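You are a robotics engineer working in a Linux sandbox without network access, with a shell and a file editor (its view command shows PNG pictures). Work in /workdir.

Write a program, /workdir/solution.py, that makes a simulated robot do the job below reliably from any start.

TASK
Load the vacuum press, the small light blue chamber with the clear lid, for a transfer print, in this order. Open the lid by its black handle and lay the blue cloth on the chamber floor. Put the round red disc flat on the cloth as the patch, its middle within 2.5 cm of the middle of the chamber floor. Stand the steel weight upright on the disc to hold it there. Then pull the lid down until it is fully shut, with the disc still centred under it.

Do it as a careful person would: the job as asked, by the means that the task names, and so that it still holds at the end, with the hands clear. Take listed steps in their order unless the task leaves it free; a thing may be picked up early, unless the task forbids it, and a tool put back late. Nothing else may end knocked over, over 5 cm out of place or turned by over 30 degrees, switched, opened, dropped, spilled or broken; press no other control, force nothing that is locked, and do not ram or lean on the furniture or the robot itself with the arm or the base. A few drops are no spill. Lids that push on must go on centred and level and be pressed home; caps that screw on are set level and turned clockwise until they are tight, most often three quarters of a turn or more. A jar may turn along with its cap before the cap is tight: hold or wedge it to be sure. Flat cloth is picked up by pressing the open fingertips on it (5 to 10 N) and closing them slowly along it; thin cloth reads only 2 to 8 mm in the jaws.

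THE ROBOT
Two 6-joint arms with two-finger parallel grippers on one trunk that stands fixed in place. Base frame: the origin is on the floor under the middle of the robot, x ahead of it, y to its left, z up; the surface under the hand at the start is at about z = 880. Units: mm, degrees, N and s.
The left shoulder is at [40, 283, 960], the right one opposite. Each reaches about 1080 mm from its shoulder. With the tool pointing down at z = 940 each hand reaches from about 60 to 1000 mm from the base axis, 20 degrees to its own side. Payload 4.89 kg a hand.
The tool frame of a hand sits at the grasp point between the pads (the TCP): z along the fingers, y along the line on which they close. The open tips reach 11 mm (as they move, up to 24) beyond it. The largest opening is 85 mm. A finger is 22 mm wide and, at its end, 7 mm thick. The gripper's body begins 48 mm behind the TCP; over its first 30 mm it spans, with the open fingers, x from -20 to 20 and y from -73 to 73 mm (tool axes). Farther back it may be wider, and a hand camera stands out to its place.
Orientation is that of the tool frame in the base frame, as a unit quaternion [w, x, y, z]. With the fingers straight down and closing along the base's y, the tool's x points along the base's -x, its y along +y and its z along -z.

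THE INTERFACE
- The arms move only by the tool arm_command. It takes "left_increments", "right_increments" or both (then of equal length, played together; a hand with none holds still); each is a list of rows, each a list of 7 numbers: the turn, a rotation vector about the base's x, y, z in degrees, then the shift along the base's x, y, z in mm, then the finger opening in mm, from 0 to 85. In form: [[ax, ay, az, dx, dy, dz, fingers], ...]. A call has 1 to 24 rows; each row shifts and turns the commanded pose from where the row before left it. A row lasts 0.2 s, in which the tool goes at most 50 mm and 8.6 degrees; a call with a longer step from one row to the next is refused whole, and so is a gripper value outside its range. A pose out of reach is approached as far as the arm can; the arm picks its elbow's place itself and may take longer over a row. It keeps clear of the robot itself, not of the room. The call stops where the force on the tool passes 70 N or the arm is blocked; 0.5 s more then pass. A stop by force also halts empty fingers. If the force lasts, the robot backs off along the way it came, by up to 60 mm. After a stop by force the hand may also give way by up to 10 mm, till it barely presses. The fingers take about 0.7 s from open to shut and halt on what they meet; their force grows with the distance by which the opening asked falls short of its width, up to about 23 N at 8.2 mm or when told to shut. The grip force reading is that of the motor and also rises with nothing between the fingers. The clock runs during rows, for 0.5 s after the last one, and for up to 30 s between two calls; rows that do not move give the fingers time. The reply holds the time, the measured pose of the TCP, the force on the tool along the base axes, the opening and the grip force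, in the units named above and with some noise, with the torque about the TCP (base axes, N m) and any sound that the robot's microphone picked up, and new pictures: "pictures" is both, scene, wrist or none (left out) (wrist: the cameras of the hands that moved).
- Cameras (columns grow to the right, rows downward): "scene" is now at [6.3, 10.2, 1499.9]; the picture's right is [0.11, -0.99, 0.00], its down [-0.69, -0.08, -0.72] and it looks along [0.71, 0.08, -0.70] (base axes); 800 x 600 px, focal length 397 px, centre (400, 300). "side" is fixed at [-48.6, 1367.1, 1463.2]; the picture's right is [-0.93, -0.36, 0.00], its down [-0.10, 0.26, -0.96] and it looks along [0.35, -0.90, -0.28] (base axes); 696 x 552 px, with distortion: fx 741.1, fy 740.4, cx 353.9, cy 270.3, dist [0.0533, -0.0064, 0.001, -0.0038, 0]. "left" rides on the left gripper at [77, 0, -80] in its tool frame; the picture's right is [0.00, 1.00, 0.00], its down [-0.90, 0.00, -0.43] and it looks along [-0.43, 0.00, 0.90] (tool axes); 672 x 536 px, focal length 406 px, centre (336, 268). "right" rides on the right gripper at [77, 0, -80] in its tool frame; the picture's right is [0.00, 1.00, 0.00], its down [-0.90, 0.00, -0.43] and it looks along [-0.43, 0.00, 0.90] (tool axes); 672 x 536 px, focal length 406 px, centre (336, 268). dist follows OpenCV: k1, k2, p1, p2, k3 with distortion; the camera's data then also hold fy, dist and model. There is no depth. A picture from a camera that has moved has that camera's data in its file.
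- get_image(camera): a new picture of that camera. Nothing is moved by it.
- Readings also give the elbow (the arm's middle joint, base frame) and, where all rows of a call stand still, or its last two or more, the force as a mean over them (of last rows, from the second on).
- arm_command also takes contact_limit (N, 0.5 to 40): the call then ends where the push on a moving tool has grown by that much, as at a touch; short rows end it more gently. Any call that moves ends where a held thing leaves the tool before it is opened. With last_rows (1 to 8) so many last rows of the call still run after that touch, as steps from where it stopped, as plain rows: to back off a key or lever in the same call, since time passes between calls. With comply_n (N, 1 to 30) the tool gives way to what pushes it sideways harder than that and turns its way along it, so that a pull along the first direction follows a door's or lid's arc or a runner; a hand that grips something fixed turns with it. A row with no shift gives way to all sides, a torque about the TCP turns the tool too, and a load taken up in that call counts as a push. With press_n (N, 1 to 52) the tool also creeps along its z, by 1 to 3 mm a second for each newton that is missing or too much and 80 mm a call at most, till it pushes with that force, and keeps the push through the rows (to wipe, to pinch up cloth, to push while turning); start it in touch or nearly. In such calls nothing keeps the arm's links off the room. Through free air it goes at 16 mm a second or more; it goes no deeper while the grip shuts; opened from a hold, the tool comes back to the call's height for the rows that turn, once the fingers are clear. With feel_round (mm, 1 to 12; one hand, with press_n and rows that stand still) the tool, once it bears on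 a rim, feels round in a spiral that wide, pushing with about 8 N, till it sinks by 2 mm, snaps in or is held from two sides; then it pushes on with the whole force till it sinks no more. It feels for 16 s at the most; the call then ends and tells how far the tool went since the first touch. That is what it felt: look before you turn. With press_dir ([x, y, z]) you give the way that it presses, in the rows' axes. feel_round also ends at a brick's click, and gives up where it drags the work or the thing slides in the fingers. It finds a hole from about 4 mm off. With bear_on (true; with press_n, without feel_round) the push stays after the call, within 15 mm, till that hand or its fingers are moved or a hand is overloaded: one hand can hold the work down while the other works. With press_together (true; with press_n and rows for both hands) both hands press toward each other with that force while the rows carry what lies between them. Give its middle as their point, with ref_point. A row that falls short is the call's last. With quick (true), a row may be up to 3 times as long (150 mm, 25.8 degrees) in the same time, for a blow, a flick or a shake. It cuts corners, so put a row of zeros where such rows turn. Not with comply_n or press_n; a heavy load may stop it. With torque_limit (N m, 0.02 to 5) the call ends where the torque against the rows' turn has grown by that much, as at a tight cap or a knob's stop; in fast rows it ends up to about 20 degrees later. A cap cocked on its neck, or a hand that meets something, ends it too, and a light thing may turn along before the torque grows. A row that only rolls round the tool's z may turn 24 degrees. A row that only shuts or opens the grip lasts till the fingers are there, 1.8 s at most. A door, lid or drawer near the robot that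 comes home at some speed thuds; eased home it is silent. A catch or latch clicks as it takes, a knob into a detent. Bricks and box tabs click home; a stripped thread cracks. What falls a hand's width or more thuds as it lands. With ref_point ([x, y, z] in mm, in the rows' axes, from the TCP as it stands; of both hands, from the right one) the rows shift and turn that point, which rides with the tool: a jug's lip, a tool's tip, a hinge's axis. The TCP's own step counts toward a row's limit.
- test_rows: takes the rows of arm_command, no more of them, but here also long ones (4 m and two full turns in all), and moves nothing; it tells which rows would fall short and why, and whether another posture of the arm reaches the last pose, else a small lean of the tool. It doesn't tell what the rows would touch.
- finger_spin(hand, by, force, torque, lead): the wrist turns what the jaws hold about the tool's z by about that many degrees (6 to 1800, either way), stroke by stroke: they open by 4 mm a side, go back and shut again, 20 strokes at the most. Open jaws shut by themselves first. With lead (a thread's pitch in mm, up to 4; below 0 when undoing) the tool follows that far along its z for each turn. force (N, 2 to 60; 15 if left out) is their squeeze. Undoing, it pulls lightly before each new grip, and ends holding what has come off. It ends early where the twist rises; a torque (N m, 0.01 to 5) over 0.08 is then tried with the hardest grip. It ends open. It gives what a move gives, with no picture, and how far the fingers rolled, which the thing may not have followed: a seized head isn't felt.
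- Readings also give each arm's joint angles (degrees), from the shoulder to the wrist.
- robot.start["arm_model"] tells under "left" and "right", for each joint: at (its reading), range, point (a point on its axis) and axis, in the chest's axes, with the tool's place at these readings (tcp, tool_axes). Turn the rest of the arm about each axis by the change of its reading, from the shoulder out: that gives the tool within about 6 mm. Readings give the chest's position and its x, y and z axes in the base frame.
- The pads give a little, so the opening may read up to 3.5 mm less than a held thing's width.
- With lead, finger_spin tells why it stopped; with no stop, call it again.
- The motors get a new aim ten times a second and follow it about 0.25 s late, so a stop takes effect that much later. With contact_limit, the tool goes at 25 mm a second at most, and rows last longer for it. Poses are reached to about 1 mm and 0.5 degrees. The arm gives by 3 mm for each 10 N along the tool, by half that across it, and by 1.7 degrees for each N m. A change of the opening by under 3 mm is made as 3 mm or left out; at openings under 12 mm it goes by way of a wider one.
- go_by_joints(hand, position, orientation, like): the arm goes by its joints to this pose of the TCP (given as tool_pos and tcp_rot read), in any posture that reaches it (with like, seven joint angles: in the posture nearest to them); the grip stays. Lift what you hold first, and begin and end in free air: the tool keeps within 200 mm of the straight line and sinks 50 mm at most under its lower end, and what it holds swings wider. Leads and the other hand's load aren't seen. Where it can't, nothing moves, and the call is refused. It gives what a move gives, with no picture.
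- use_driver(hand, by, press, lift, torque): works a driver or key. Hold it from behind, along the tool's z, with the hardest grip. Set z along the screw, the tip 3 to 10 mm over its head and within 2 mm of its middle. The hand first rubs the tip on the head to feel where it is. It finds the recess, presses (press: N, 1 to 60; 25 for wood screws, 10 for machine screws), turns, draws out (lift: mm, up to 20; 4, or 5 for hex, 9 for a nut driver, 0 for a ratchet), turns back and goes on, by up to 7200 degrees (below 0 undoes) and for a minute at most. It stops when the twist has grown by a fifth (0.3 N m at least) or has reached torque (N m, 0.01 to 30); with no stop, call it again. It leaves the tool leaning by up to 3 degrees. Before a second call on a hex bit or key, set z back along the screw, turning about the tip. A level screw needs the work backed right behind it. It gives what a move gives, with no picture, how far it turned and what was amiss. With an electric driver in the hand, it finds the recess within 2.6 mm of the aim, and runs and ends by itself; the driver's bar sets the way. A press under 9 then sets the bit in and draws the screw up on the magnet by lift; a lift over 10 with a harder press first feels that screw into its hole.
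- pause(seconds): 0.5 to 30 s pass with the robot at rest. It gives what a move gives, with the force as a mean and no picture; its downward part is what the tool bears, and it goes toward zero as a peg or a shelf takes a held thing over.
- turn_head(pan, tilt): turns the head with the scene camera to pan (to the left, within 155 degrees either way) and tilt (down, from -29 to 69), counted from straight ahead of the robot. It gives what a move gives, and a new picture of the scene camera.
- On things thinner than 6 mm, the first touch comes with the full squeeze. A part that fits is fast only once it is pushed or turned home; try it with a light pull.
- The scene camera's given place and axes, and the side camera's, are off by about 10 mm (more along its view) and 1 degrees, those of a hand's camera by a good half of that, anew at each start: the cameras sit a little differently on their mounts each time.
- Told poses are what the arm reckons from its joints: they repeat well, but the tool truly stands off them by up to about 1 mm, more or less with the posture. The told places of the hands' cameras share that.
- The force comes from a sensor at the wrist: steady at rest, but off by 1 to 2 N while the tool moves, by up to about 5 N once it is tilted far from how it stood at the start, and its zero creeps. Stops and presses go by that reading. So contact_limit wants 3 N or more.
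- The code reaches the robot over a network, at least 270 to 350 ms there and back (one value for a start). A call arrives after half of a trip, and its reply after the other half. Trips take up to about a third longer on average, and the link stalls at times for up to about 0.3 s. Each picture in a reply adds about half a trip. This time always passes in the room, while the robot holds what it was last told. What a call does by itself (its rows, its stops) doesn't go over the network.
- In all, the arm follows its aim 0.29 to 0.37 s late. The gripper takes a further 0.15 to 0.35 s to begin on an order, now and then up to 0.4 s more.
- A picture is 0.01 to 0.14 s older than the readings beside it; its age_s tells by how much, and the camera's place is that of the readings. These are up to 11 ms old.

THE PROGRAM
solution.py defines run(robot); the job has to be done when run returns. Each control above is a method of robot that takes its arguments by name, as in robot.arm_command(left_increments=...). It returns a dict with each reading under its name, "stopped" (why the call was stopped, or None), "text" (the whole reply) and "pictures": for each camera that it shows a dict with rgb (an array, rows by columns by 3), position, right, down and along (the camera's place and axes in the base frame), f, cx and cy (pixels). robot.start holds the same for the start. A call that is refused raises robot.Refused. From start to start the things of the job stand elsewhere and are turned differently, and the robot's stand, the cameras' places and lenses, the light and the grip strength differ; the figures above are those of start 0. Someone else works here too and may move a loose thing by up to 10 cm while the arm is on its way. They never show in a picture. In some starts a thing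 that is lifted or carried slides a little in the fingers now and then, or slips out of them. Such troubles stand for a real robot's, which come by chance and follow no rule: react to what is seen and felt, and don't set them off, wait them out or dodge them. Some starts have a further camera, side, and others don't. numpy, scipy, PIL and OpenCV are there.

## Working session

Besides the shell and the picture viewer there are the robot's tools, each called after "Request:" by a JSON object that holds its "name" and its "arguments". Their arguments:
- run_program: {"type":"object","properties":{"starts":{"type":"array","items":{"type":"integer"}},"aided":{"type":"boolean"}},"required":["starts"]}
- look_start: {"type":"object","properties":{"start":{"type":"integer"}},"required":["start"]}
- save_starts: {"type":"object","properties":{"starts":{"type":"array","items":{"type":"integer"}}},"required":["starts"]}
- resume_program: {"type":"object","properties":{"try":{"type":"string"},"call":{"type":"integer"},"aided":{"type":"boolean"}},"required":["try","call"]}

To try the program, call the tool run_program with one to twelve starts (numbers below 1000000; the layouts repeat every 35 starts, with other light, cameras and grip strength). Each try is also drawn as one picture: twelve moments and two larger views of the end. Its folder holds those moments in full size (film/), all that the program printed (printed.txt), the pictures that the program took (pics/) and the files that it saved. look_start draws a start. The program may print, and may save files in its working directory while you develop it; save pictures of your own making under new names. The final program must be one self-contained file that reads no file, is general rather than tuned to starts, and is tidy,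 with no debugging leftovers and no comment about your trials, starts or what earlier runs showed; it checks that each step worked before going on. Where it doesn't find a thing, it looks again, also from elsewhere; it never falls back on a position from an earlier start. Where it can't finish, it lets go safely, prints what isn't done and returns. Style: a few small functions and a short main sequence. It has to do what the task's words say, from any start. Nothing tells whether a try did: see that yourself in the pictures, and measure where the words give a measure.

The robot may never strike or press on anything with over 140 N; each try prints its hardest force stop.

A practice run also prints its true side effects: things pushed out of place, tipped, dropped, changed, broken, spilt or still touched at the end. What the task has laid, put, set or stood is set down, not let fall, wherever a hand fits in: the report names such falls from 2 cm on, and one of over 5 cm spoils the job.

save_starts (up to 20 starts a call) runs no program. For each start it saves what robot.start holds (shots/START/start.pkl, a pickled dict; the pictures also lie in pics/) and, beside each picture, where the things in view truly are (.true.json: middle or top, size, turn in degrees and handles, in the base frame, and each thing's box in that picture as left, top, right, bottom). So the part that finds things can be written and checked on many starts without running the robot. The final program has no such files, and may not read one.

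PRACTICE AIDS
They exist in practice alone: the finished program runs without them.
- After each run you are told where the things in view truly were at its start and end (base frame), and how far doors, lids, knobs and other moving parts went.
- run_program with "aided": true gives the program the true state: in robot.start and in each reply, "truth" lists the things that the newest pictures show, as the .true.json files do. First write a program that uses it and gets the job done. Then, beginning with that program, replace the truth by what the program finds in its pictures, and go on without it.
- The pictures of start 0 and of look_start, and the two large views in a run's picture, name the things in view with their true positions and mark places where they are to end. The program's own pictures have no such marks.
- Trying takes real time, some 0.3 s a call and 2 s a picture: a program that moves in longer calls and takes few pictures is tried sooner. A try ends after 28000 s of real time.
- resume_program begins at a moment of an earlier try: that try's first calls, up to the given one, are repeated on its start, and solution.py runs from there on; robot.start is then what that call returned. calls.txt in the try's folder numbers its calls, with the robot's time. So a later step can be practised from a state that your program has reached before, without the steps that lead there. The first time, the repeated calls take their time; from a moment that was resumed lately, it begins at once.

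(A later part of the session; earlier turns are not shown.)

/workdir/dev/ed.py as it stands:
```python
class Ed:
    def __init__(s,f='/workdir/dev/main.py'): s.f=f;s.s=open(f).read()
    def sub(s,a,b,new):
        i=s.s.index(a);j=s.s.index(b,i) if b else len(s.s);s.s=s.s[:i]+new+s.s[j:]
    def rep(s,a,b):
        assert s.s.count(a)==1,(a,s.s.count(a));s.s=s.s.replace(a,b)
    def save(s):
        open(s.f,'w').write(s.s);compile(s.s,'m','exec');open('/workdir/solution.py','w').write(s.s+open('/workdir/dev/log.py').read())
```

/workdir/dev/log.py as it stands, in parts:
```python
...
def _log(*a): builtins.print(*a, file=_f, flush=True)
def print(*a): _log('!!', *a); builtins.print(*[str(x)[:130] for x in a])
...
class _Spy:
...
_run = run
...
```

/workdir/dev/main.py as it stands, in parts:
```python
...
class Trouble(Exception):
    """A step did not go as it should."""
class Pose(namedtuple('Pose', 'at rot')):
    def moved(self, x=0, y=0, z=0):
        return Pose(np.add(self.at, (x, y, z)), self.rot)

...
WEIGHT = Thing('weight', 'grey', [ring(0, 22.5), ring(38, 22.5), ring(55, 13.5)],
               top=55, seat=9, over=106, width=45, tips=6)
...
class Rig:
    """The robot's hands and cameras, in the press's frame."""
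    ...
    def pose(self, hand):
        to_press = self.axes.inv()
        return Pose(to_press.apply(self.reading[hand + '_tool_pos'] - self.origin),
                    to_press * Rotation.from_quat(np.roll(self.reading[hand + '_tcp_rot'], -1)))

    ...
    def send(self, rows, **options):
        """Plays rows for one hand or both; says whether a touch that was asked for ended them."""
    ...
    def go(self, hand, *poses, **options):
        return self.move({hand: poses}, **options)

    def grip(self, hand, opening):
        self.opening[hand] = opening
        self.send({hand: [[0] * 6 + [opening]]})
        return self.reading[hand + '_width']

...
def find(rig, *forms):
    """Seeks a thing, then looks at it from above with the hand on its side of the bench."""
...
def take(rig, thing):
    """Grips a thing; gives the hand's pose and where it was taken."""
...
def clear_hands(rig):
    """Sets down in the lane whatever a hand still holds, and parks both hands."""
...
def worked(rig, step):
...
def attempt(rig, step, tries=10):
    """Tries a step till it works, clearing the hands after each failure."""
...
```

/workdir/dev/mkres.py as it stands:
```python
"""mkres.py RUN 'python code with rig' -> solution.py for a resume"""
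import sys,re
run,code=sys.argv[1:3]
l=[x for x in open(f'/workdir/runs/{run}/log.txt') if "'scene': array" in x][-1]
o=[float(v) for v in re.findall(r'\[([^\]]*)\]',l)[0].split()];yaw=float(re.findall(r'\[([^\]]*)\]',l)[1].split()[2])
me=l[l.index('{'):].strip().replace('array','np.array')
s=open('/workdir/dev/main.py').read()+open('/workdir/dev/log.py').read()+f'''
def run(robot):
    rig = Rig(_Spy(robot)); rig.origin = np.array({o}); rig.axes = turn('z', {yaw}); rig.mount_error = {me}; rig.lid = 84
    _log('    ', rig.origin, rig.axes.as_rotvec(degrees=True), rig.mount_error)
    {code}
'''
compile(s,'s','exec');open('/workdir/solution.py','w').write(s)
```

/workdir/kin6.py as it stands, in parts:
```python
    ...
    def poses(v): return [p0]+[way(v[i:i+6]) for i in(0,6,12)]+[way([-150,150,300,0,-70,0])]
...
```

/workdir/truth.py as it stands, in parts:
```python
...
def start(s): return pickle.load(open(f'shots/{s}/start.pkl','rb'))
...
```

```bash
cd /workdir; cut -c1-200 $(ls -d runs/*_start108 | tail -1)/log.txt | grep -v "see \|reach \|n1[0-9] \[-2[23][0-9]" | head -90
```

```text
     [619.5 207.5 900. ] [ 0.   0.  -0.3] {'right': array([-4.8, -1. ,  8. ]), 'scene': array([-15.5, -22.9,  -6.4]), 'left': array([-3.5,  2.3, -2.7])}
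== clear_hands
  #2 img scene lid 84.1 C[ 30.6 -10.3   6. ] [[-73, -89, 3], [-54, 89, 2], [69, 77, 2], [56, -87, 35]] top44.0 o0.7 F[-1.5 -0.5  0. ] D[-305.4 -214.1  -16. ] t0 W[-104.3  161.     8. ] t0
  #3 t154 r n12 [-273.2 -216.3  160.2] F[0.  0.5 0.8] w85.2/0.0 J[ 40   0 102 103  90  40]   
  #4 img right 
  #5 t157 r n5 [-304.  -214.5  120.6] F[0.3 0.4 0. ] w85.2/0.2 J[ 43  -1 109 108  90  43]   
  #6 t158 r n3 [-303.3 -213.2   24. ] F[0.  0.3 0. ] w72.5/0.0 J[ 42   6 118 123  90  43]   
  #7 img right 
  #8 t161 r n5 [-303.9 -215.7    2.1] F[0.5 0.3 0. ] w72.5/0.1 J[ 42   7 120 127  90  43] conta=6  
  #9 t163 r n1 [-303.8 -215.7    2.4] F[ 0.3  0.1 -0.3] w49.5/32.0 J[ 42   7 120 127  90  43]   
  #10 t167 r n13 [-58.4   0.7 109.6] F[-0.1  0.  -0.9] w49.5/32.9 J[42 45 46 91 90 42]   
  #11 t169 r n1 [-58.4   0.7 110.1] F[-0.2  0.2 -0.5] w70.5/0.0 J[42 45 46 91 90 42]   ['heard: thud']
== clear_hands
  #12 t174 r n20 [-230.  -399.9  399.8] F[-0.1  0.4 -0.8] w85.2/0.0 J[ 15 -11  76  65  90  16]   
== lay_disc
  #14 img scene D[-65.5   1.2   5. ] t2
  #16 img scene 
  #18 img scene 
  #19 t186 l n17 [-14.   -0.1 180.5] F[-0.1  0.4  0.2] w85.2/0.0 J[ 8 11 87 98 90  8]   
  #20 img left 
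  #21 img left 
  #22 img left 
     shows_grooves True 
  #23 t192 l n13 [-65.9   1.3 141.7] F[-0.2  0.4  0.1] w85.2/0.1 J[  9   6  99 105  90   9]   
  #24 t193 l n3 [-66.5   1.3  45.4] F[0.1 0.1 0. ] w72.5/0.0 J[  9  10 109 119  90   8]   
  #25 t195 l n5 [-65.6   0.6  23.2] F[-0.1  0.2  0. ] w72.5/0.1 J[  9  12 110 122  90   8] conta=6  
  #26 t198 l n1 [-65.6   0.6  23.5] F[-0.2  0.2  0.6] w49.5/32.4 J[  9  12 110 122  90   8]   
  #27 t199 l n3 [-0.3 -0.8 40.9] F[-0.2  0.8 -0.8] w49.5/32.5 J[  8  18  99 117  90   8]   
  #28 t202 l n12 [ 0.4  0.1 24.1] F[0.5 0.7 1. ] w49.5/33.0 J[  8  20 100 120  90   8] conta=3 TOUCH 
  #29 t204 l n1 [ 0.3  0.1 24.1] F[ 0.4  1.  -0.3] w64.5/0.1 J[  8  20 100 120  90   8]   
  #30 t205 l n4 [-0.2  0.1 94.4] F[ 0.4  0.6 -0.7] w64.5/0.1 J[  8  16  94 110  90   8]   
  #31 t210 l n16 [-14.8   0.1 179.5] F[-0.1  0.2 -0.2] w85.2/0.0 J[ 8 11 87 98 90  8]   
  #32 img left D[0.5 0.5 5. ] t0
     shows_grooves True 
== stand_weight
  #33 img left 
  #36 img scene 
  #37 t222 l n14 [-72.8 161.4 160.1] F[-0.7  0.2 -0.2] w85.2/0.0 J[-10  -2 104 102  90 -10]   
  #38 img left 
== bring_out
  #39 t229 l n16 [-105.3  160.9  123.4] F[0.  0.4 0.2] w85.2/0.1 J[-11  -5 112 107  90 -56]   
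  #40 t231 l n2 [-105.3  160.9   73.6] F[0.2 0.5 0.4] w49.2/0.0 J[-11  -2 118 116  90 -56]   
  #41 img left 
  #42 t234 l n7 [-105.5  162.    43.1] F[ 0.4  0.2 -0.3] w49.2/0.0 J[-11   0 121 121  90 -56] conta=6  
  #43 t236 l n1 [-105.5  162.    43.2] F[ 0.1 -0.9  0.1] w26.8/33.3 J[-11   0 121 121  90 -56]   
  #44 t239 l n7 [-164.5  162.6   54.4] F[ 1.5  0.3 -0.6] w26.8/32.2 J[-13 -10 127 118  90 -58]   
  #45 t240 l n10 [-164.8  162.5   54.4] F[ 1.4  0.  -3.3] w26.8/32.6 J[-13 -10 127 118  90 -58] conta=3 TOUCH 
  #46 t242 l n1 [-164.8  162.5   54.4] F[ 1.2  0.  -0.4] w41.2/0.0 J[-13 -10 127 118  90 -58]   
  #47 t243 l n4 [-164.5  162.4  124.9] F[ 0.2 -0.1 -0.7] w41.2/0.0 J[-13 -14 119 106  90 -58]   
  #50 img scene W[-159.3  157.7    8. ] t0
  #51 t253 l n13 [-126.5  157.5  159.9] F[-0.1  0.1 -0.2] w85.2/0.0 J[-10  -9 110 101  90 -11]   
  #52 img left 
  #53 t258 l n8 [-160.6  158.3  122.3] F[ 0.2  0.4 -0.3] w85.2/0.1 J[-12 -13 119 106  90 -12]   
  #54 t259 l n2 [-160.1  158.2   71.3] F[0.5 0.5 0.4] w67.2/0.0 J[-12 -10 125 115  90 -12]   
  #55 img left 
  #56 t263 l n13 [-159.5  158.4    7.4] F[0.1 0.3 0.3] w67.2/0.0 J[-12  -4 131 127  90 -12] conta=6  
  #57 t266 l n1 [-159.6  158.2    7.4] F[-0.9  0.8  1.8] w45.2/32.5 J[-12  -4 131 127  90 -12]   
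  #58 t269 l n22 [-168.7    0.2  127.9] F[ 0.5  0.3 -0.3] w34.5/0.1 J[ 11  -7 114 106  90  10]  stopped in row 12 (left hand): the held thing left the tool; the commanded pose is now the measured  
!! stand_weight: stopped in row 12 (left hand): the held thing left the tool; the commanded pose is now the measured one
== clear_hands
  #59 t270 l n1 [-168.6    0.2  127.9] F[ 0.4  0.2 -0.4] w0.0/26.1 J[ 11  -7 114 106  90  10]   
== stand_weight
  #61 t278 l n17 [-14.4   0.4 179.9] F[ 0.2  0.3 -0.1] w85.2/0.1 J[ 8 11 87 98 90  8]   
  #62 img left W[-203.5    1.4    8. ] t0
  #65 img scene 
  #66 t289 l n14 [-168.9    4.5  160.1] F[ 0.6  0.1 -0.1] w85.2/0.0 J[ 10  -9 110 102  90  10]   
  #67 img left 
  #68 t294 l n6 [-205.7    1.9  121.3] F[0.9 0.6 0.4] w85.2/0.0 J[ 12 -12 118 106  90  11]   
  #69 t295 l n2 [-204.1    2.    71.3] F[0.7 0.3 0.3] w67.2/0.1 J[ 12  -9 124 115  90  11]   
  #70 img left 
  #71 t300 l n13 [-204.2    1.7    8.6] F[0.9 0.5 0.3] w67.2/0.0 J[ 12  -3 130 126  90  11] conta=6  
  #72 t302 l n1 [-204.2    1.6    8.7] F[ 0.8 -0.2  0.8] w44.8/32.5 J[ 12  -3 130 126  90  11]   
  #73 t304 l n17 [-157.8    0.5  132.9] F[-0.1  0.4 -0.2] w13.5/2.4 J[ 11  -6 112 106  90  10]  stopped in row 8 (left hand): the held thing left the tool; the commanded pose is now the measured o 
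!! stand_weight: stopped in row 8 (left hand): the held thing left the tool; the commanded pose is now the measured one
== clear_hands
  #74 t306 l n1 [-157.5    0.3  132.6] F[ 0.4  0.5 -0.3] w0.0/24.6 J[ 11  -6 112 106  90  10]   
== stand_weight
  #76 t314 l n17 [-14.7  -0.3 180. ] F[ 0.   0.6 -0.4] w85.2/0.1 J[ 8 11 87 98 90  8]   
  #77 img left W[-207.5    4.4    8. ] t0
  #80 img scene 
  #81 t325 l n14 [-173.2    7.1  160.1] F[ 0.5 -0.4  0.6] w85.2/0.1 J[ 10  -9 111 101  90  10]   
  #82 img left 
  #83 t329 l n6 [-207.8    3.4  122.2] F[0.7 0.3 0.1] w85.2/0.0 J[ 11 -12 119 107  90  11]   
  #84 t331 l n2 [-208.3    3.9   72. ] F[ 0.5 -0.2 -0.3] w67.2/0.1 J[ 11 -10 125 115  90  11]   
  #85 img left 
  #86 t336 l n13 [-207.6    4.     7.8] F[0.4 0.4 0.7] w67.2/0.1 J[ 12  -4 130 127  90  11] conta=6  
  #87 t338 l n1 [-207.9    4.5    8. ] F[0.3 0.4 0.4] w44.5/33.4 J[ 12  -4 130 127  90  11]   
  #88 t343 l n17 [-0.2 -0.1 54.9] F[ 0.2  0.2 -4.9] w44.5/32.6 J[  8  18  98 115  90   8]   
  #89 t346 l n13 [ 0.1 -0.1 37. ] F[ 0.5  0.5 -3.3] w44.5/32.6 J[  8  19  99 118  90   8] conta=3 TOUCH 
  #90 t347 l n1 [ 0.1 -0.2 37. ] F[ 0.8  0.4 -0.2] w59.2/0.0 J[  8  19  99 118  90   8]   
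```

```bash
cd /workdir; python - <<'E'
import glob,re,collections
import numpy as np
W=[];D=[]
for f in sorted(glob.glob('runs/*/log.txt')):
    if int(f.split('/')[1][:3])<18: continue
    for l in open(f):
        m=re.search(r'n\d+ \[([^\]]*)\] F\[[^\]]*\] w([\d.]+)/.*conta=3 TOUCH',l)
        if m:
            p=[float(v) for v in m.group(1).split()];w=float(m.group(2))
            if abs(p[0])<20 and abs(p[1])<20:
                (W if w<47 else D).append((round(p[2]),w,f.split('/')[1]))
print(len(W),sorted(collections.Counter(z for z,_,_ in W).items()))
print(len(D),sorted(collections.Counter(z for z,_,_ in D).items()))
print([x for x in W if x[0]>44]); print([x for x in D if x[0]>29])
E
```

```text
51 [(36, 11), (37, 20), (38, 12), (39, 1), (40, 4), (42, 1), (43, 1), (58, 1)]
62 [(22, 2), (23, 30), (24, 23), (25, 2), (26, 3), (28, 1), (29, 1)]
[(58, 44.5, '018_start5')]
[]
```

```bash
cd /workdir; grep -n "58\.[0-9]*\].*TOUCH\|57\.[5-9]\].*TOUCH" -B6 -A6 runs/018_start5/log.txt | cut -c1-200; python - <<'E'
import glob,re
# all weight set-downs on the bench / stops with the weight still in the hand
for f in sorted(glob.glob('/workdir/runs/*/log.txt')):
    if int(f.split('/')[3][:3])<10: continue
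    for l in open(f):
        if 'stopped in row' in l and '!!' not in l and 'left the tool' not in l: print(f.split('/')[3], l[:190].rstrip())
E
```

```text
124-  #88 img left 
125-     see_round weight [-211.  336.  -20.] {'score': 0.43}
126-  #89 t225 l n14 [-210.3  336.2    7.7] F[-0.3 -0.5  0.2] w67.2/0.0 J[-40 -22 143 122  90 -40] conta=6  
127-  #90 t228 l n1 [-210.3  336.1    7.7] F[0.2 0.2 0.3] w44.9/20.8 J[-40 -22 143 122  90 -40]   
128-  #91 t234 l n24 [ -2.1  -1.1 116. ] F[-0.6 -1.3 -4.9] w44.5/20.9 J[ 14  11  96 108  90  14]   
129-  #92 t235 l n2 [-2.5 -1.4 60. ] F[ 0.2 -1.1 -4.8] w44.5/20.5 J[ 14  14 102 116  90  14]   
130:  #93 t236 l n14 [-2.  -1.3 58.5] F[-0.1 -0.6 -3.4] w44.5/20.7 J[ 14  14 102 116  90  14] conta=3 TOUCH 
131-  #94 t238 l n1 [-2.  -1.4 58.6] F[-0.1 -0.1  0.2] w59.1/0.1 J[ 14  14 102 116  90  14]   
132-  #95 t240 l n4 [ -1.9  -1.6 127.9] F[ 0.4 -0.7  0.4] w59.1/0.0 J[ 14  11  95 106  90  14]   
133-     set_down  20.75 
134-== check_stack
135-  #96 t244 l n16 [-39.9   0.6 180.8] F[-1.  -0.4  0.7] w85.2/0.1 J[15  5 94 99 90 15]   
136-  #97 img left C[28.5 -6.8  6. ] [[-74, -85, 1], [-60, 90, 6], [67, 81, 3], [57, -83, 38]] top49.0 o0.73 D[0.5 0.  5. ] t1 W[-8.5 -8.  31. ] t89
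```

```bash
cd /workdir/dev; python - <<'E'
from ed import Ed
e=Ed()
e.rep("""LIFT = 18                           # how high a thing is carried over what it is to rest on
""","")
e.rep("""    over: float                         # the height that it crosses the chamber's wall at
""","""    lift: float                         # how high it is carried; it may slide down in the fingers
    over: float                         # the height that it crosses the chamber's wall at
""")
e.rep("top=8, seat=1, over=88,","top=8, seat=1, lift=18, over=88,")
e.rep("top=55, seat=9, over=106,","top=55, seat=9, lift=30, over=106,")
e.s=e.s.replace('LIFT','thing.lift')
e.save()
E
cd ..; grep -n "thing.lift" dev/main.py; python dev/mkres.py 034_start108 'clear_hands(rig); w = find(rig, WEIGHT); pose, _ = take(rig, w)
    worked(rig, lambda r: r.go("left", pose.moved(z=30))); rig.grip("left", 70)
    clear_hands(rig); attempt(rig, stand_weight, 6); clear_hands(rig)'; tail -3 runs/041_start108/calls.txt
```

```text
642:    lifted, target = pose.moved(z=thing.lift), holding(*goal[:2], ground(goal, thing))
643:    ramp = [holding(LANE, 0, BENCH + thing.lift), holding(-165, 0, thing.over)]
644:    descent = [holding(-58, 0, z) for z in (thing.over, thing.over, thing.seat + thing.lift)]
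649:    rig.go(thing.hand, lifted, *way, target.moved(z=thing.lift), step=35)
143 353.0 s arm_command
144 353.4 s get_image
145 359.9 s arm_command
```

```bash
cd /workdir; cat dev/main.py dev/log.py > solution.py; cat >> solution.py <<'E'
def run(robot):
    rig = Rig(_Spy(robot))
    for step in [locate_press, open_lid, lay_cloth, lay_disc, stand_weight]: attempt(rig, step)
    w = find(rig, WEIGHT); pose, _ = take(rig, w)
    worked(rig, lambda r: r.go("left", pose.moved(z=30))); rig.grip("left", 70)
    clear_hands(rig)
    for step in [stand_weight, shut_lid, check_stack, clear_hands]: attempt(rig, step)
E
```

```text
(no output)
```

Request:
{"name": "run_program", "arguments": {"starts": [107], "aided": true}}

```text
start 107: the program ran to its end; ended at 460 s after 175 calls; force stops 0; side effects: none; picture: runs/042_start107/film.png
truly, at the start (base frame, mm): vacuum chamber lid middle [566.0, 157.0, 975.0], turned to -0.0 degrees (shut 0.0, open 100.0); lens cloth middle [337.0, 162.0, 881.0], its own corners [[444.0, 65.0, 884.0], [436.0, 263.0, 881.0], [237.0, 255.0, 881.0], [246.0, 59.0, 882.0]], 100% lying open; vacuum chamber floor top [568.0, 157.0, 900.0], turned -90.0 degrees; metal disc middle [359.0, -164.0, 884.0], turned -153.0 degrees; test weight middle [255.0, 368.0, 908.0], turned -174.0 degrees; vent valve middle [568.0, -30.0, 1072.0], turned to 0.0 degrees (shut 0.0, open 90.0); vacuum pump switch middle [437.0, -30.0, 925.0], turned to 0.0 degrees (shut 0.0, open 90.0); curing oven door middle [461.0, -370.0, 1032.0], turned to 0.0 degrees (shut 0.0, open 115.0)
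truly, at the end (base frame, mm): vacuum chamber lid middle [566.0, 157.0, 975.0], turned to -0.0 degrees (shut 0.0, open 100.0); lens cloth middle [595.0, 151.0, 905.0], its own corners [[495.0, 69.0, 903.0], [507.0, 247.0, 906.0], [642.0, 244.0, 907.0], [623.0, 68.0, 933.0]], 73% lying open; vacuum chamber floor top [568.0, 157.0, 900.0], turned -90.0 degrees; metal disc middle [569.0, 160.0, 905.0], turned -153.0 degrees; test weight middle [569.0, 160.0, 937.0], turned -171.0 degrees; curing oven door middle [461.0, -370.0, 1032.0], turned to 0.0 degrees (shut 0.0, open 115.0); vent valve middle [568.0, -30.0, 1072.0], turned to 0.0 degrees (shut 0.0, open 90.0); torque arm middle [518.0, 599.0, 986.0], turned to -0.0 degrees (shut 0.0, open 25.0); oven temperature dial middle [437.0, -570.0, 1050.0], turned to 0.0 degrees (shut 0.0, open 120.0); vacuum pump switch middle [437.0, -30.0, 925.0], turned to 0.0 degrees (shut 0.0, open 90.0)
truly, parts that move: vacuum chamber lid turns from 0 (shut) to 100 (open) degrees: -0 at the start, -0 to 83.6 on the way, -0 at the end; vent valve turns from 0 (shut) to 90 (open) degrees: 0 at the start, 0 to 0 on the way, 0 at the end; vacuum pump switch turns from 0 (shut) to 90 (open) degrees: 0 at the start, 0 to 0 on the way, 0 at the end; curing oven door turns from 0 (shut) to 115 (open) degrees: 0 at the start, 0 to 0 on the way, 0 at the end; torque arm turns from 0 (shut) to 25 (open) degrees: -0 at the start, -0 to -0 on the way, -0 at the end; oven temperature dial turns from 0 (shut) to 120 (open) degrees: 0 at the start, 0 to 0 on the way, 0 at the end; torque checker zero button slides from 0 (shut) to 4 (open) mm: -0 at the start, -0 to -0 on the way, -0 at the end; torque checker power switch turns from 0 (shut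) to 90 (open) degrees: -0 at the start, -0 to -0 on the way, -0 at the end
```

```bash
cd /workdir; grep -A200 "== lay_disc" $(ls -d runs/*_start107 | tail -1)/log.txt | cut -c1-200 | grep -v "see \|n1[0-9] \[-2[23][0-9]" | head -100
```

```text
== lay_disc
  #53 img scene 
  #54 t151 r n11 [-200.  -318.3  160.2] F[-0.6 -0.3  0.2] w85.2/0.0 J[ 21 -14 114 100  90  20]   
  #55 img right 
  #56 img right 
     shows_grooves True 
     reach [-209.  -322.     2.2] [0. 0.] 43
  #57 t154 r n5 [-208.9 -322.1  121. ] F[ 0.2 -0.3  0.6] w85.2/0.1 J[ 21 -14 121 106  90  21]   
  #58 t156 r n3 [-209.1 -321.7   24.5] F[ 0.4 -0.4  0.3] w72.0/0.1 J[ 21  -8 131 123  90  21]   
  #59 img right 
  #60 t159 r n5 [-209.4 -320.7    2.4] F[-0.1 -0.1  0.3] w72.0/0.0 J[ 21  -6 133 128  90  21] conta=6  
  #61 t161 r n1 [-209.4 -320.6    2.7] F[-0.4  0.   3.8] w49.2/38.6 J[ 21  -6 133 128  90  21]   
  #62 t165 r n13 [-206.6    0.4   41.7] F[ 0.2 -0.2 -0.5] w49.2/38.5 J[ 51  25  89 114  90  51]   
  #63 t168 r n12 [-0.3  0.1 40.5] F[ 0.3 -0.1 -0.4] w49.2/39.1 J[ 39  41  64 104  90  39]   
  #64 t171 r n12 [-0.2 -0.1 23.6] F[ 0.1 -0.2  1.6] w49.2/38.9 J[ 39  42  65 107  90  39] conta=3 TOUCH 
  #65 t172 r n1 [-0.2 -0.1 23.6] F[ 0.  -0.2  0.7] w64.5/0.1 J[ 39  42  65 107  90  39]   
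  #66 t174 r n4 [-0.5  0.  93.1] F[ 0.4 -0.4 -0.4] w64.5/0.0 J[39 39 59 98 90 39]   
  #67 t180 r n22 [-230.8 -399.1  400. ] F[0.2 0.1 0.2] w85.2/0.1 J[  9 -20  82  62  90   9]   
  #68 t184 l n17 [-14.1   0.5 179.7] F[-0.7  0.2  0.4] w85.2/0.0 J[14  8 91 99 90 14]   
  #69 img left D[0.1 0.1 5. ] t0
     shows_grooves True 
== stand_weight
  #70 img left 
  #73 img scene 
  #74 t195 l n11 [-274.7  211.8  160. ] F[-0.1  0.8  0.1] w85.2/0.1 J[-22 -44 129  85  90 -23]   
  #75 img left 
     reach [-311.2  210.     9.6] [ 0. 12.] 152
  #76 t200 l n6 [-287.8  209.8  121. ] F[0.5 0.9 0.4] w85.2/0.1 J[-18 -36 130  82  94 -18]   
  #77 t202 l n2 [-296.9  210.6   73.6] F[ 0.1 -0.4  0.7] w67.2/0.0 J[-19 -37 137  89  94 -18]   
  #78 img left 
  #79 t207 l n14 [-311.2  210.2    9.1] F[ 0.  -0.3  0.6] w67.2/0.2 J[-20 -36 147  99  94 -20] conta=6  
  #80 t209 l n1 [-311.1  210.1    9.2] F[ 1.5 -0.1  0.6] w44.8/38.1 J[-20 -36 147  99  94 -20]   
  #81 t211 l n5 [-217.8  210.    39.6] F[ 0.2  0.3 -5.3] w44.8/38.4 J[-14 -19 134 103  93 -14]   
  #82 t215 l n17 [-218.2  210.8    9.2] F[-0.2 -0.5 -2.6] w44.8/38.2 J[-14 -16 137 109  93 -14] conta=3 TOUCH 
  #83 t216 l n1 [-218.3  210.8    9.2] F[-0.2 -0.2 -0.3] w59.2/0.1 J[-14 -16 137 109  93 -14]   
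  #84 t218 l n4 [-204.   210.5   77.5] F[ 0.1  0.1 -0.4] w59.2/0.1 J[-14 -19 128  97  93 -13]   
  #87 img scene W[-220.1  211.     8. ] t0
  #88 t227 l n11 [-183.2  212.6  159.4] F[0.6 0.2 0.7] w85.2/0.0 J[-15 -27 122  96  90 -16]   
  #89 img left 
     reach [-221.   211.     7.8] [0. 0.] 100
  #90 t232 l n5 [-220.4  210.8  122.4] F[0.6 0.3 1.2] w85.2/0.0 J[-17 -33 130  98  90 -17]   
  #91 t233 l n2 [-221.1  210.8   71.4] F[ 0.1 -0.2  0.1] w67.2/0.0 J[-17 -30 137 107  90 -17]   
  #92 img left 
  #93 t237 l n13 [-219.8  211.1    7.4] F[ 0.7 -0.2  0.8] w67.2/0.1 J[-17 -25 145 120  90 -18] conta=6  
  #94 t240 l n1 [-219.7  211.     7.5] F[ 0.8 -0.6  0.7] w44.8/38.1 J[-17 -25 145 120  90 -18]   
  #95 t245 l n22 [-0.5  0.4 67.1] F[ 0.1  0.7 -5. ] w44.8/38.9 J[ 14  14 101 115  90  14]   
  #96 t249 l n17 [-0.3  0.4 36.5] F[ 0.5  0.2 -3.6] w44.8/38.8 J[ 14  16 104 119  90  14] conta=3 TOUCH 
  #97 t250 l n1 [-0.3  0.4 36.6] F[ 0.   0.4 -0.3] w59.2/0.1 J[ 14  15 104 119  90  14]   
  #98 t252 l n4 [ -0.4   0.2 107.1] F[-0.1 -0.2  0.3] w59.2/0.3 J[ 14  12  97 109  90  14]   
== check_stack
  #99 t256 l n16 [-14.6   0.5 178.6] F[0.1 0.6 0.2] w85.2/0.1 J[14  7 92 99 90 14]   
  #100 img left D[0.1 0.1 4. ] t0 W[-0.9  0.1 36. ] t0
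  #103 img scene 
  #104 t270 l n17 [-13.5   0.6 179.8] F[0.6 0.1 0.3] w85.2/0.1 J[14  8 91 99 90 14]   
  #105 img left 
     reach [-2.   1.  36.8] [0. 0.] 25
  #106 t275 l n15 [ -2.7   1.2 151. ] F[ 0.2  0.5 -0.1] w85.2/0.0 J[ 14  10  93 103  90  14]   
  #107 t276 l n2 [ -2.2   1.1 100.7] F[0.1 0.8 0.6] w67.2/0.0 J[ 14  12  98 110  90  13]   
  #108 t280 l n13 [-1.6  1.1 37.7] F[0.5 0.2 0.7] w67.2/0.0 J[ 14  15 104 119  90  14] conta=6  
  #109 t282 l n1 [-1.6  1.  37.8] F[1.1 0.2 4.1] w44.8/38.8 J[ 14  15 104 119  90  14]   
  #110 t283 l n1 [-1.6  1.2 65.7] F[-0.2 -0.1 -4.9] w44.8/38.7 J[ 14  13 102 115  90  14]   
  #111 t285 l n1 [-2.3  0.7 66. ] F[ 0.2 -0.2  0.7] w70.0/0.0 J[ 14  13 102 115  90  14]   
== clear_hands
  #112 t290 l n20 [-230.1  220.   400. ] F[ 0.1 -0.8 -0.4] w85.2/0.1 J[-20 -26  85  59  90 -20]   
== stand_weight
  #113 t294 l n17 [-14.9   0.6 180.2] F[0.2 0.1 0.4] w85.2/0.0 J[14  7 91 99 90 14]   
  #114 img left C[27.1 -6.8  5. ] [[-73, -89, 3], [-61, 89, 6], [74, 86, 7], [55, -90, 33]] top34.0 o0.73 D[ 4.1 -1.9  5. ] t1 W[ 2.1 -1.9 37. ] t1
  #117 img scene 
  #118 t306 l n17 [-14.2   0.5 179.4] F[-0.4 -0.5  0.5] w85.2/0.0 J[14  8 91 99 90 14]   
  #119 img left 
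     reach [ 2.  -1.  36.8] [0. 0.] 25
  #120 t313 l n15 [  2.5  -0.7 151. ] F[-0.1  0.   1.4] w85.2/0.0 J[ 14  10  92 103  90  14]   
  #121 t314 l n2 [  1.7  -1.4 101.2] F[0.1 0.4 0.8] w67.2/0.0 J[ 14  12  98 110  90  14]   
  #122 t318 l n13 [ 1.5 -1.1 35.9] F[0.8 0.  0.8] w67.2/0.1 J[ 14  16 103 119  90  14] conta=6  
  #123 t320 l n1 [ 1.5 -1.2 36. ] F[0.7 0.  0.4] w44.8/38.8 J[ 14  16 103 119  90  14]   
  #125 t328 l n17 [-219.7  189.8    7.6] F[-0.2  0.7 -3.9] w44.8/38.5 J[-13 -24 144 120  90 -12] conta=3 TOUCH 
  #126 t330 l n1 [-219.7  189.9    7.9] F[0.1 0.2 0.7] w59.2/0.1 J[-13 -24 144 120  90 -12]   
  #127 t332 l n4 [-220.7  189.7   77.8] F[ 0.7  0.2 -0.6] w59.2/0.0 J[-13 -30 136 106  90 -12]   
== lay_disc
  #130 img scene D[ 3.1 -0.9  5. ] t0 W[-219.1  190.     8. ] t0
  #131 t342 l n17 [-14.9   0.5 180.4] F[-0.2  0.7  1. ] w85.2/0.0 J[14  7 92 99 90 14]   
  #132 img left 
  #133 img left 
     shows_grooves True 
     reach [ 4.  -1.  23.2] [0. 0.] 18
  #134 t347 l n15 [  3.8  -0.6 142. ] F[0.3 0.3 1. ] w85.2/0.2 J[ 14  11  93 104  90  14]   
  #135 t349 l n3 [ 4.5 -0.9 45.6] F[-0.6 -0.6  0.8] w72.0/0.0 J[ 14  15 102 118  90  14]   
  #136 t351 l n5 [ 3.6 -1.2 22.9] F[0.2 0.1 0.5] w72.0/0.1 J[ 14  17 104 121  90  13] conta=6  
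  #137 t353 l n1 [ 3.6 -1.2 23.2] F[0.3 0.  0.3] w49.5/38.7 J[ 14  17 104 121  90  13]   
  #138 t354 l n2 [-0.4  0.  40.6] F[ 0.1  0.5 -0.1] w49.5/38.6 J[ 14  15 104 119  90  14]   
  #139 t357 l n12 [ 0.1  0.1 23.1] F[0.5 0.7 1.2] w49.5/38.4 J[ 14  16 105 121  90  14] conta=3 TOUCH 
  #140 t359 l n1 [-0.   0.  23.1] F[0.1 0.6 0.4] w64.5/0.1 J[ 14  16 105 121  90  14]   
  #141 t361 l n4 [-0.6  0.2 93.1] F[ 0.4 -0.7  0. ] w64.5/0.0 J[ 14  12  99 111  90  14]   
  #142 t365 l n16 [-14.7  -0.1 179.9] F[ 0.   0.5 -0.2] w85.2/0.0 J[14  8 91 98 90 14]   
  #143 img left D[0.1 0.1 5. ] t0
     shows_grooves True 
  #146 img scene 
  #147 t376 l n11 [-180.9  192.5  159.9] F[-0.1  0.8  0. ] w85.2/0.1 J[-12 -26 122  96  90 -12]   
  #148 img left 
     reach [-219.   190.     7.8] [0. 0.] 82
```

```bash
cd /workdir; cat > dev/drop.py <<'E'
s=open('/workdir/dev/main.py').read()+open('/workdir/dev/log.py').read()+'''
_go = Rig.go
_todo = {}
def _g(self, hand, *poses, **o):
    if o.get('step') == 35 and len(poses) == 8:
        t = sys._getframe(1).f_locals['thing']
        if t.name in _todo:
            x = _todo[t.name]
            _go(self, hand, *poses[:4], poses[4].moved(x=x + 58), **o)
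            del _todo[t.name]
            _log('DROP', t.name, x); builtins.print('drop', t.name, x)
            self.opening[hand] = t.width + 20
            self.send({hand: [[0, 0, 0, 20, 0, 0, t.width + 20]] * 2})
            raise Trouble('dropped')
    return _go(self, hand, *poses, **o)
Rig.go = _g
def run(robot):
    r = np.random.default_rng(int(abs(robot.start['left_tool_pos'][0] * 10)))
    _todo.update(disc=int(r.uniform(-125, -70)), weight=int(r.uniform(-125, -70)))
    _run(_Spy(robot))
'''
compile(s,'s','exec');open('/workdir/solution.py','w').write(s)
E
python dev/drop.py
```

```text
(no output)
```

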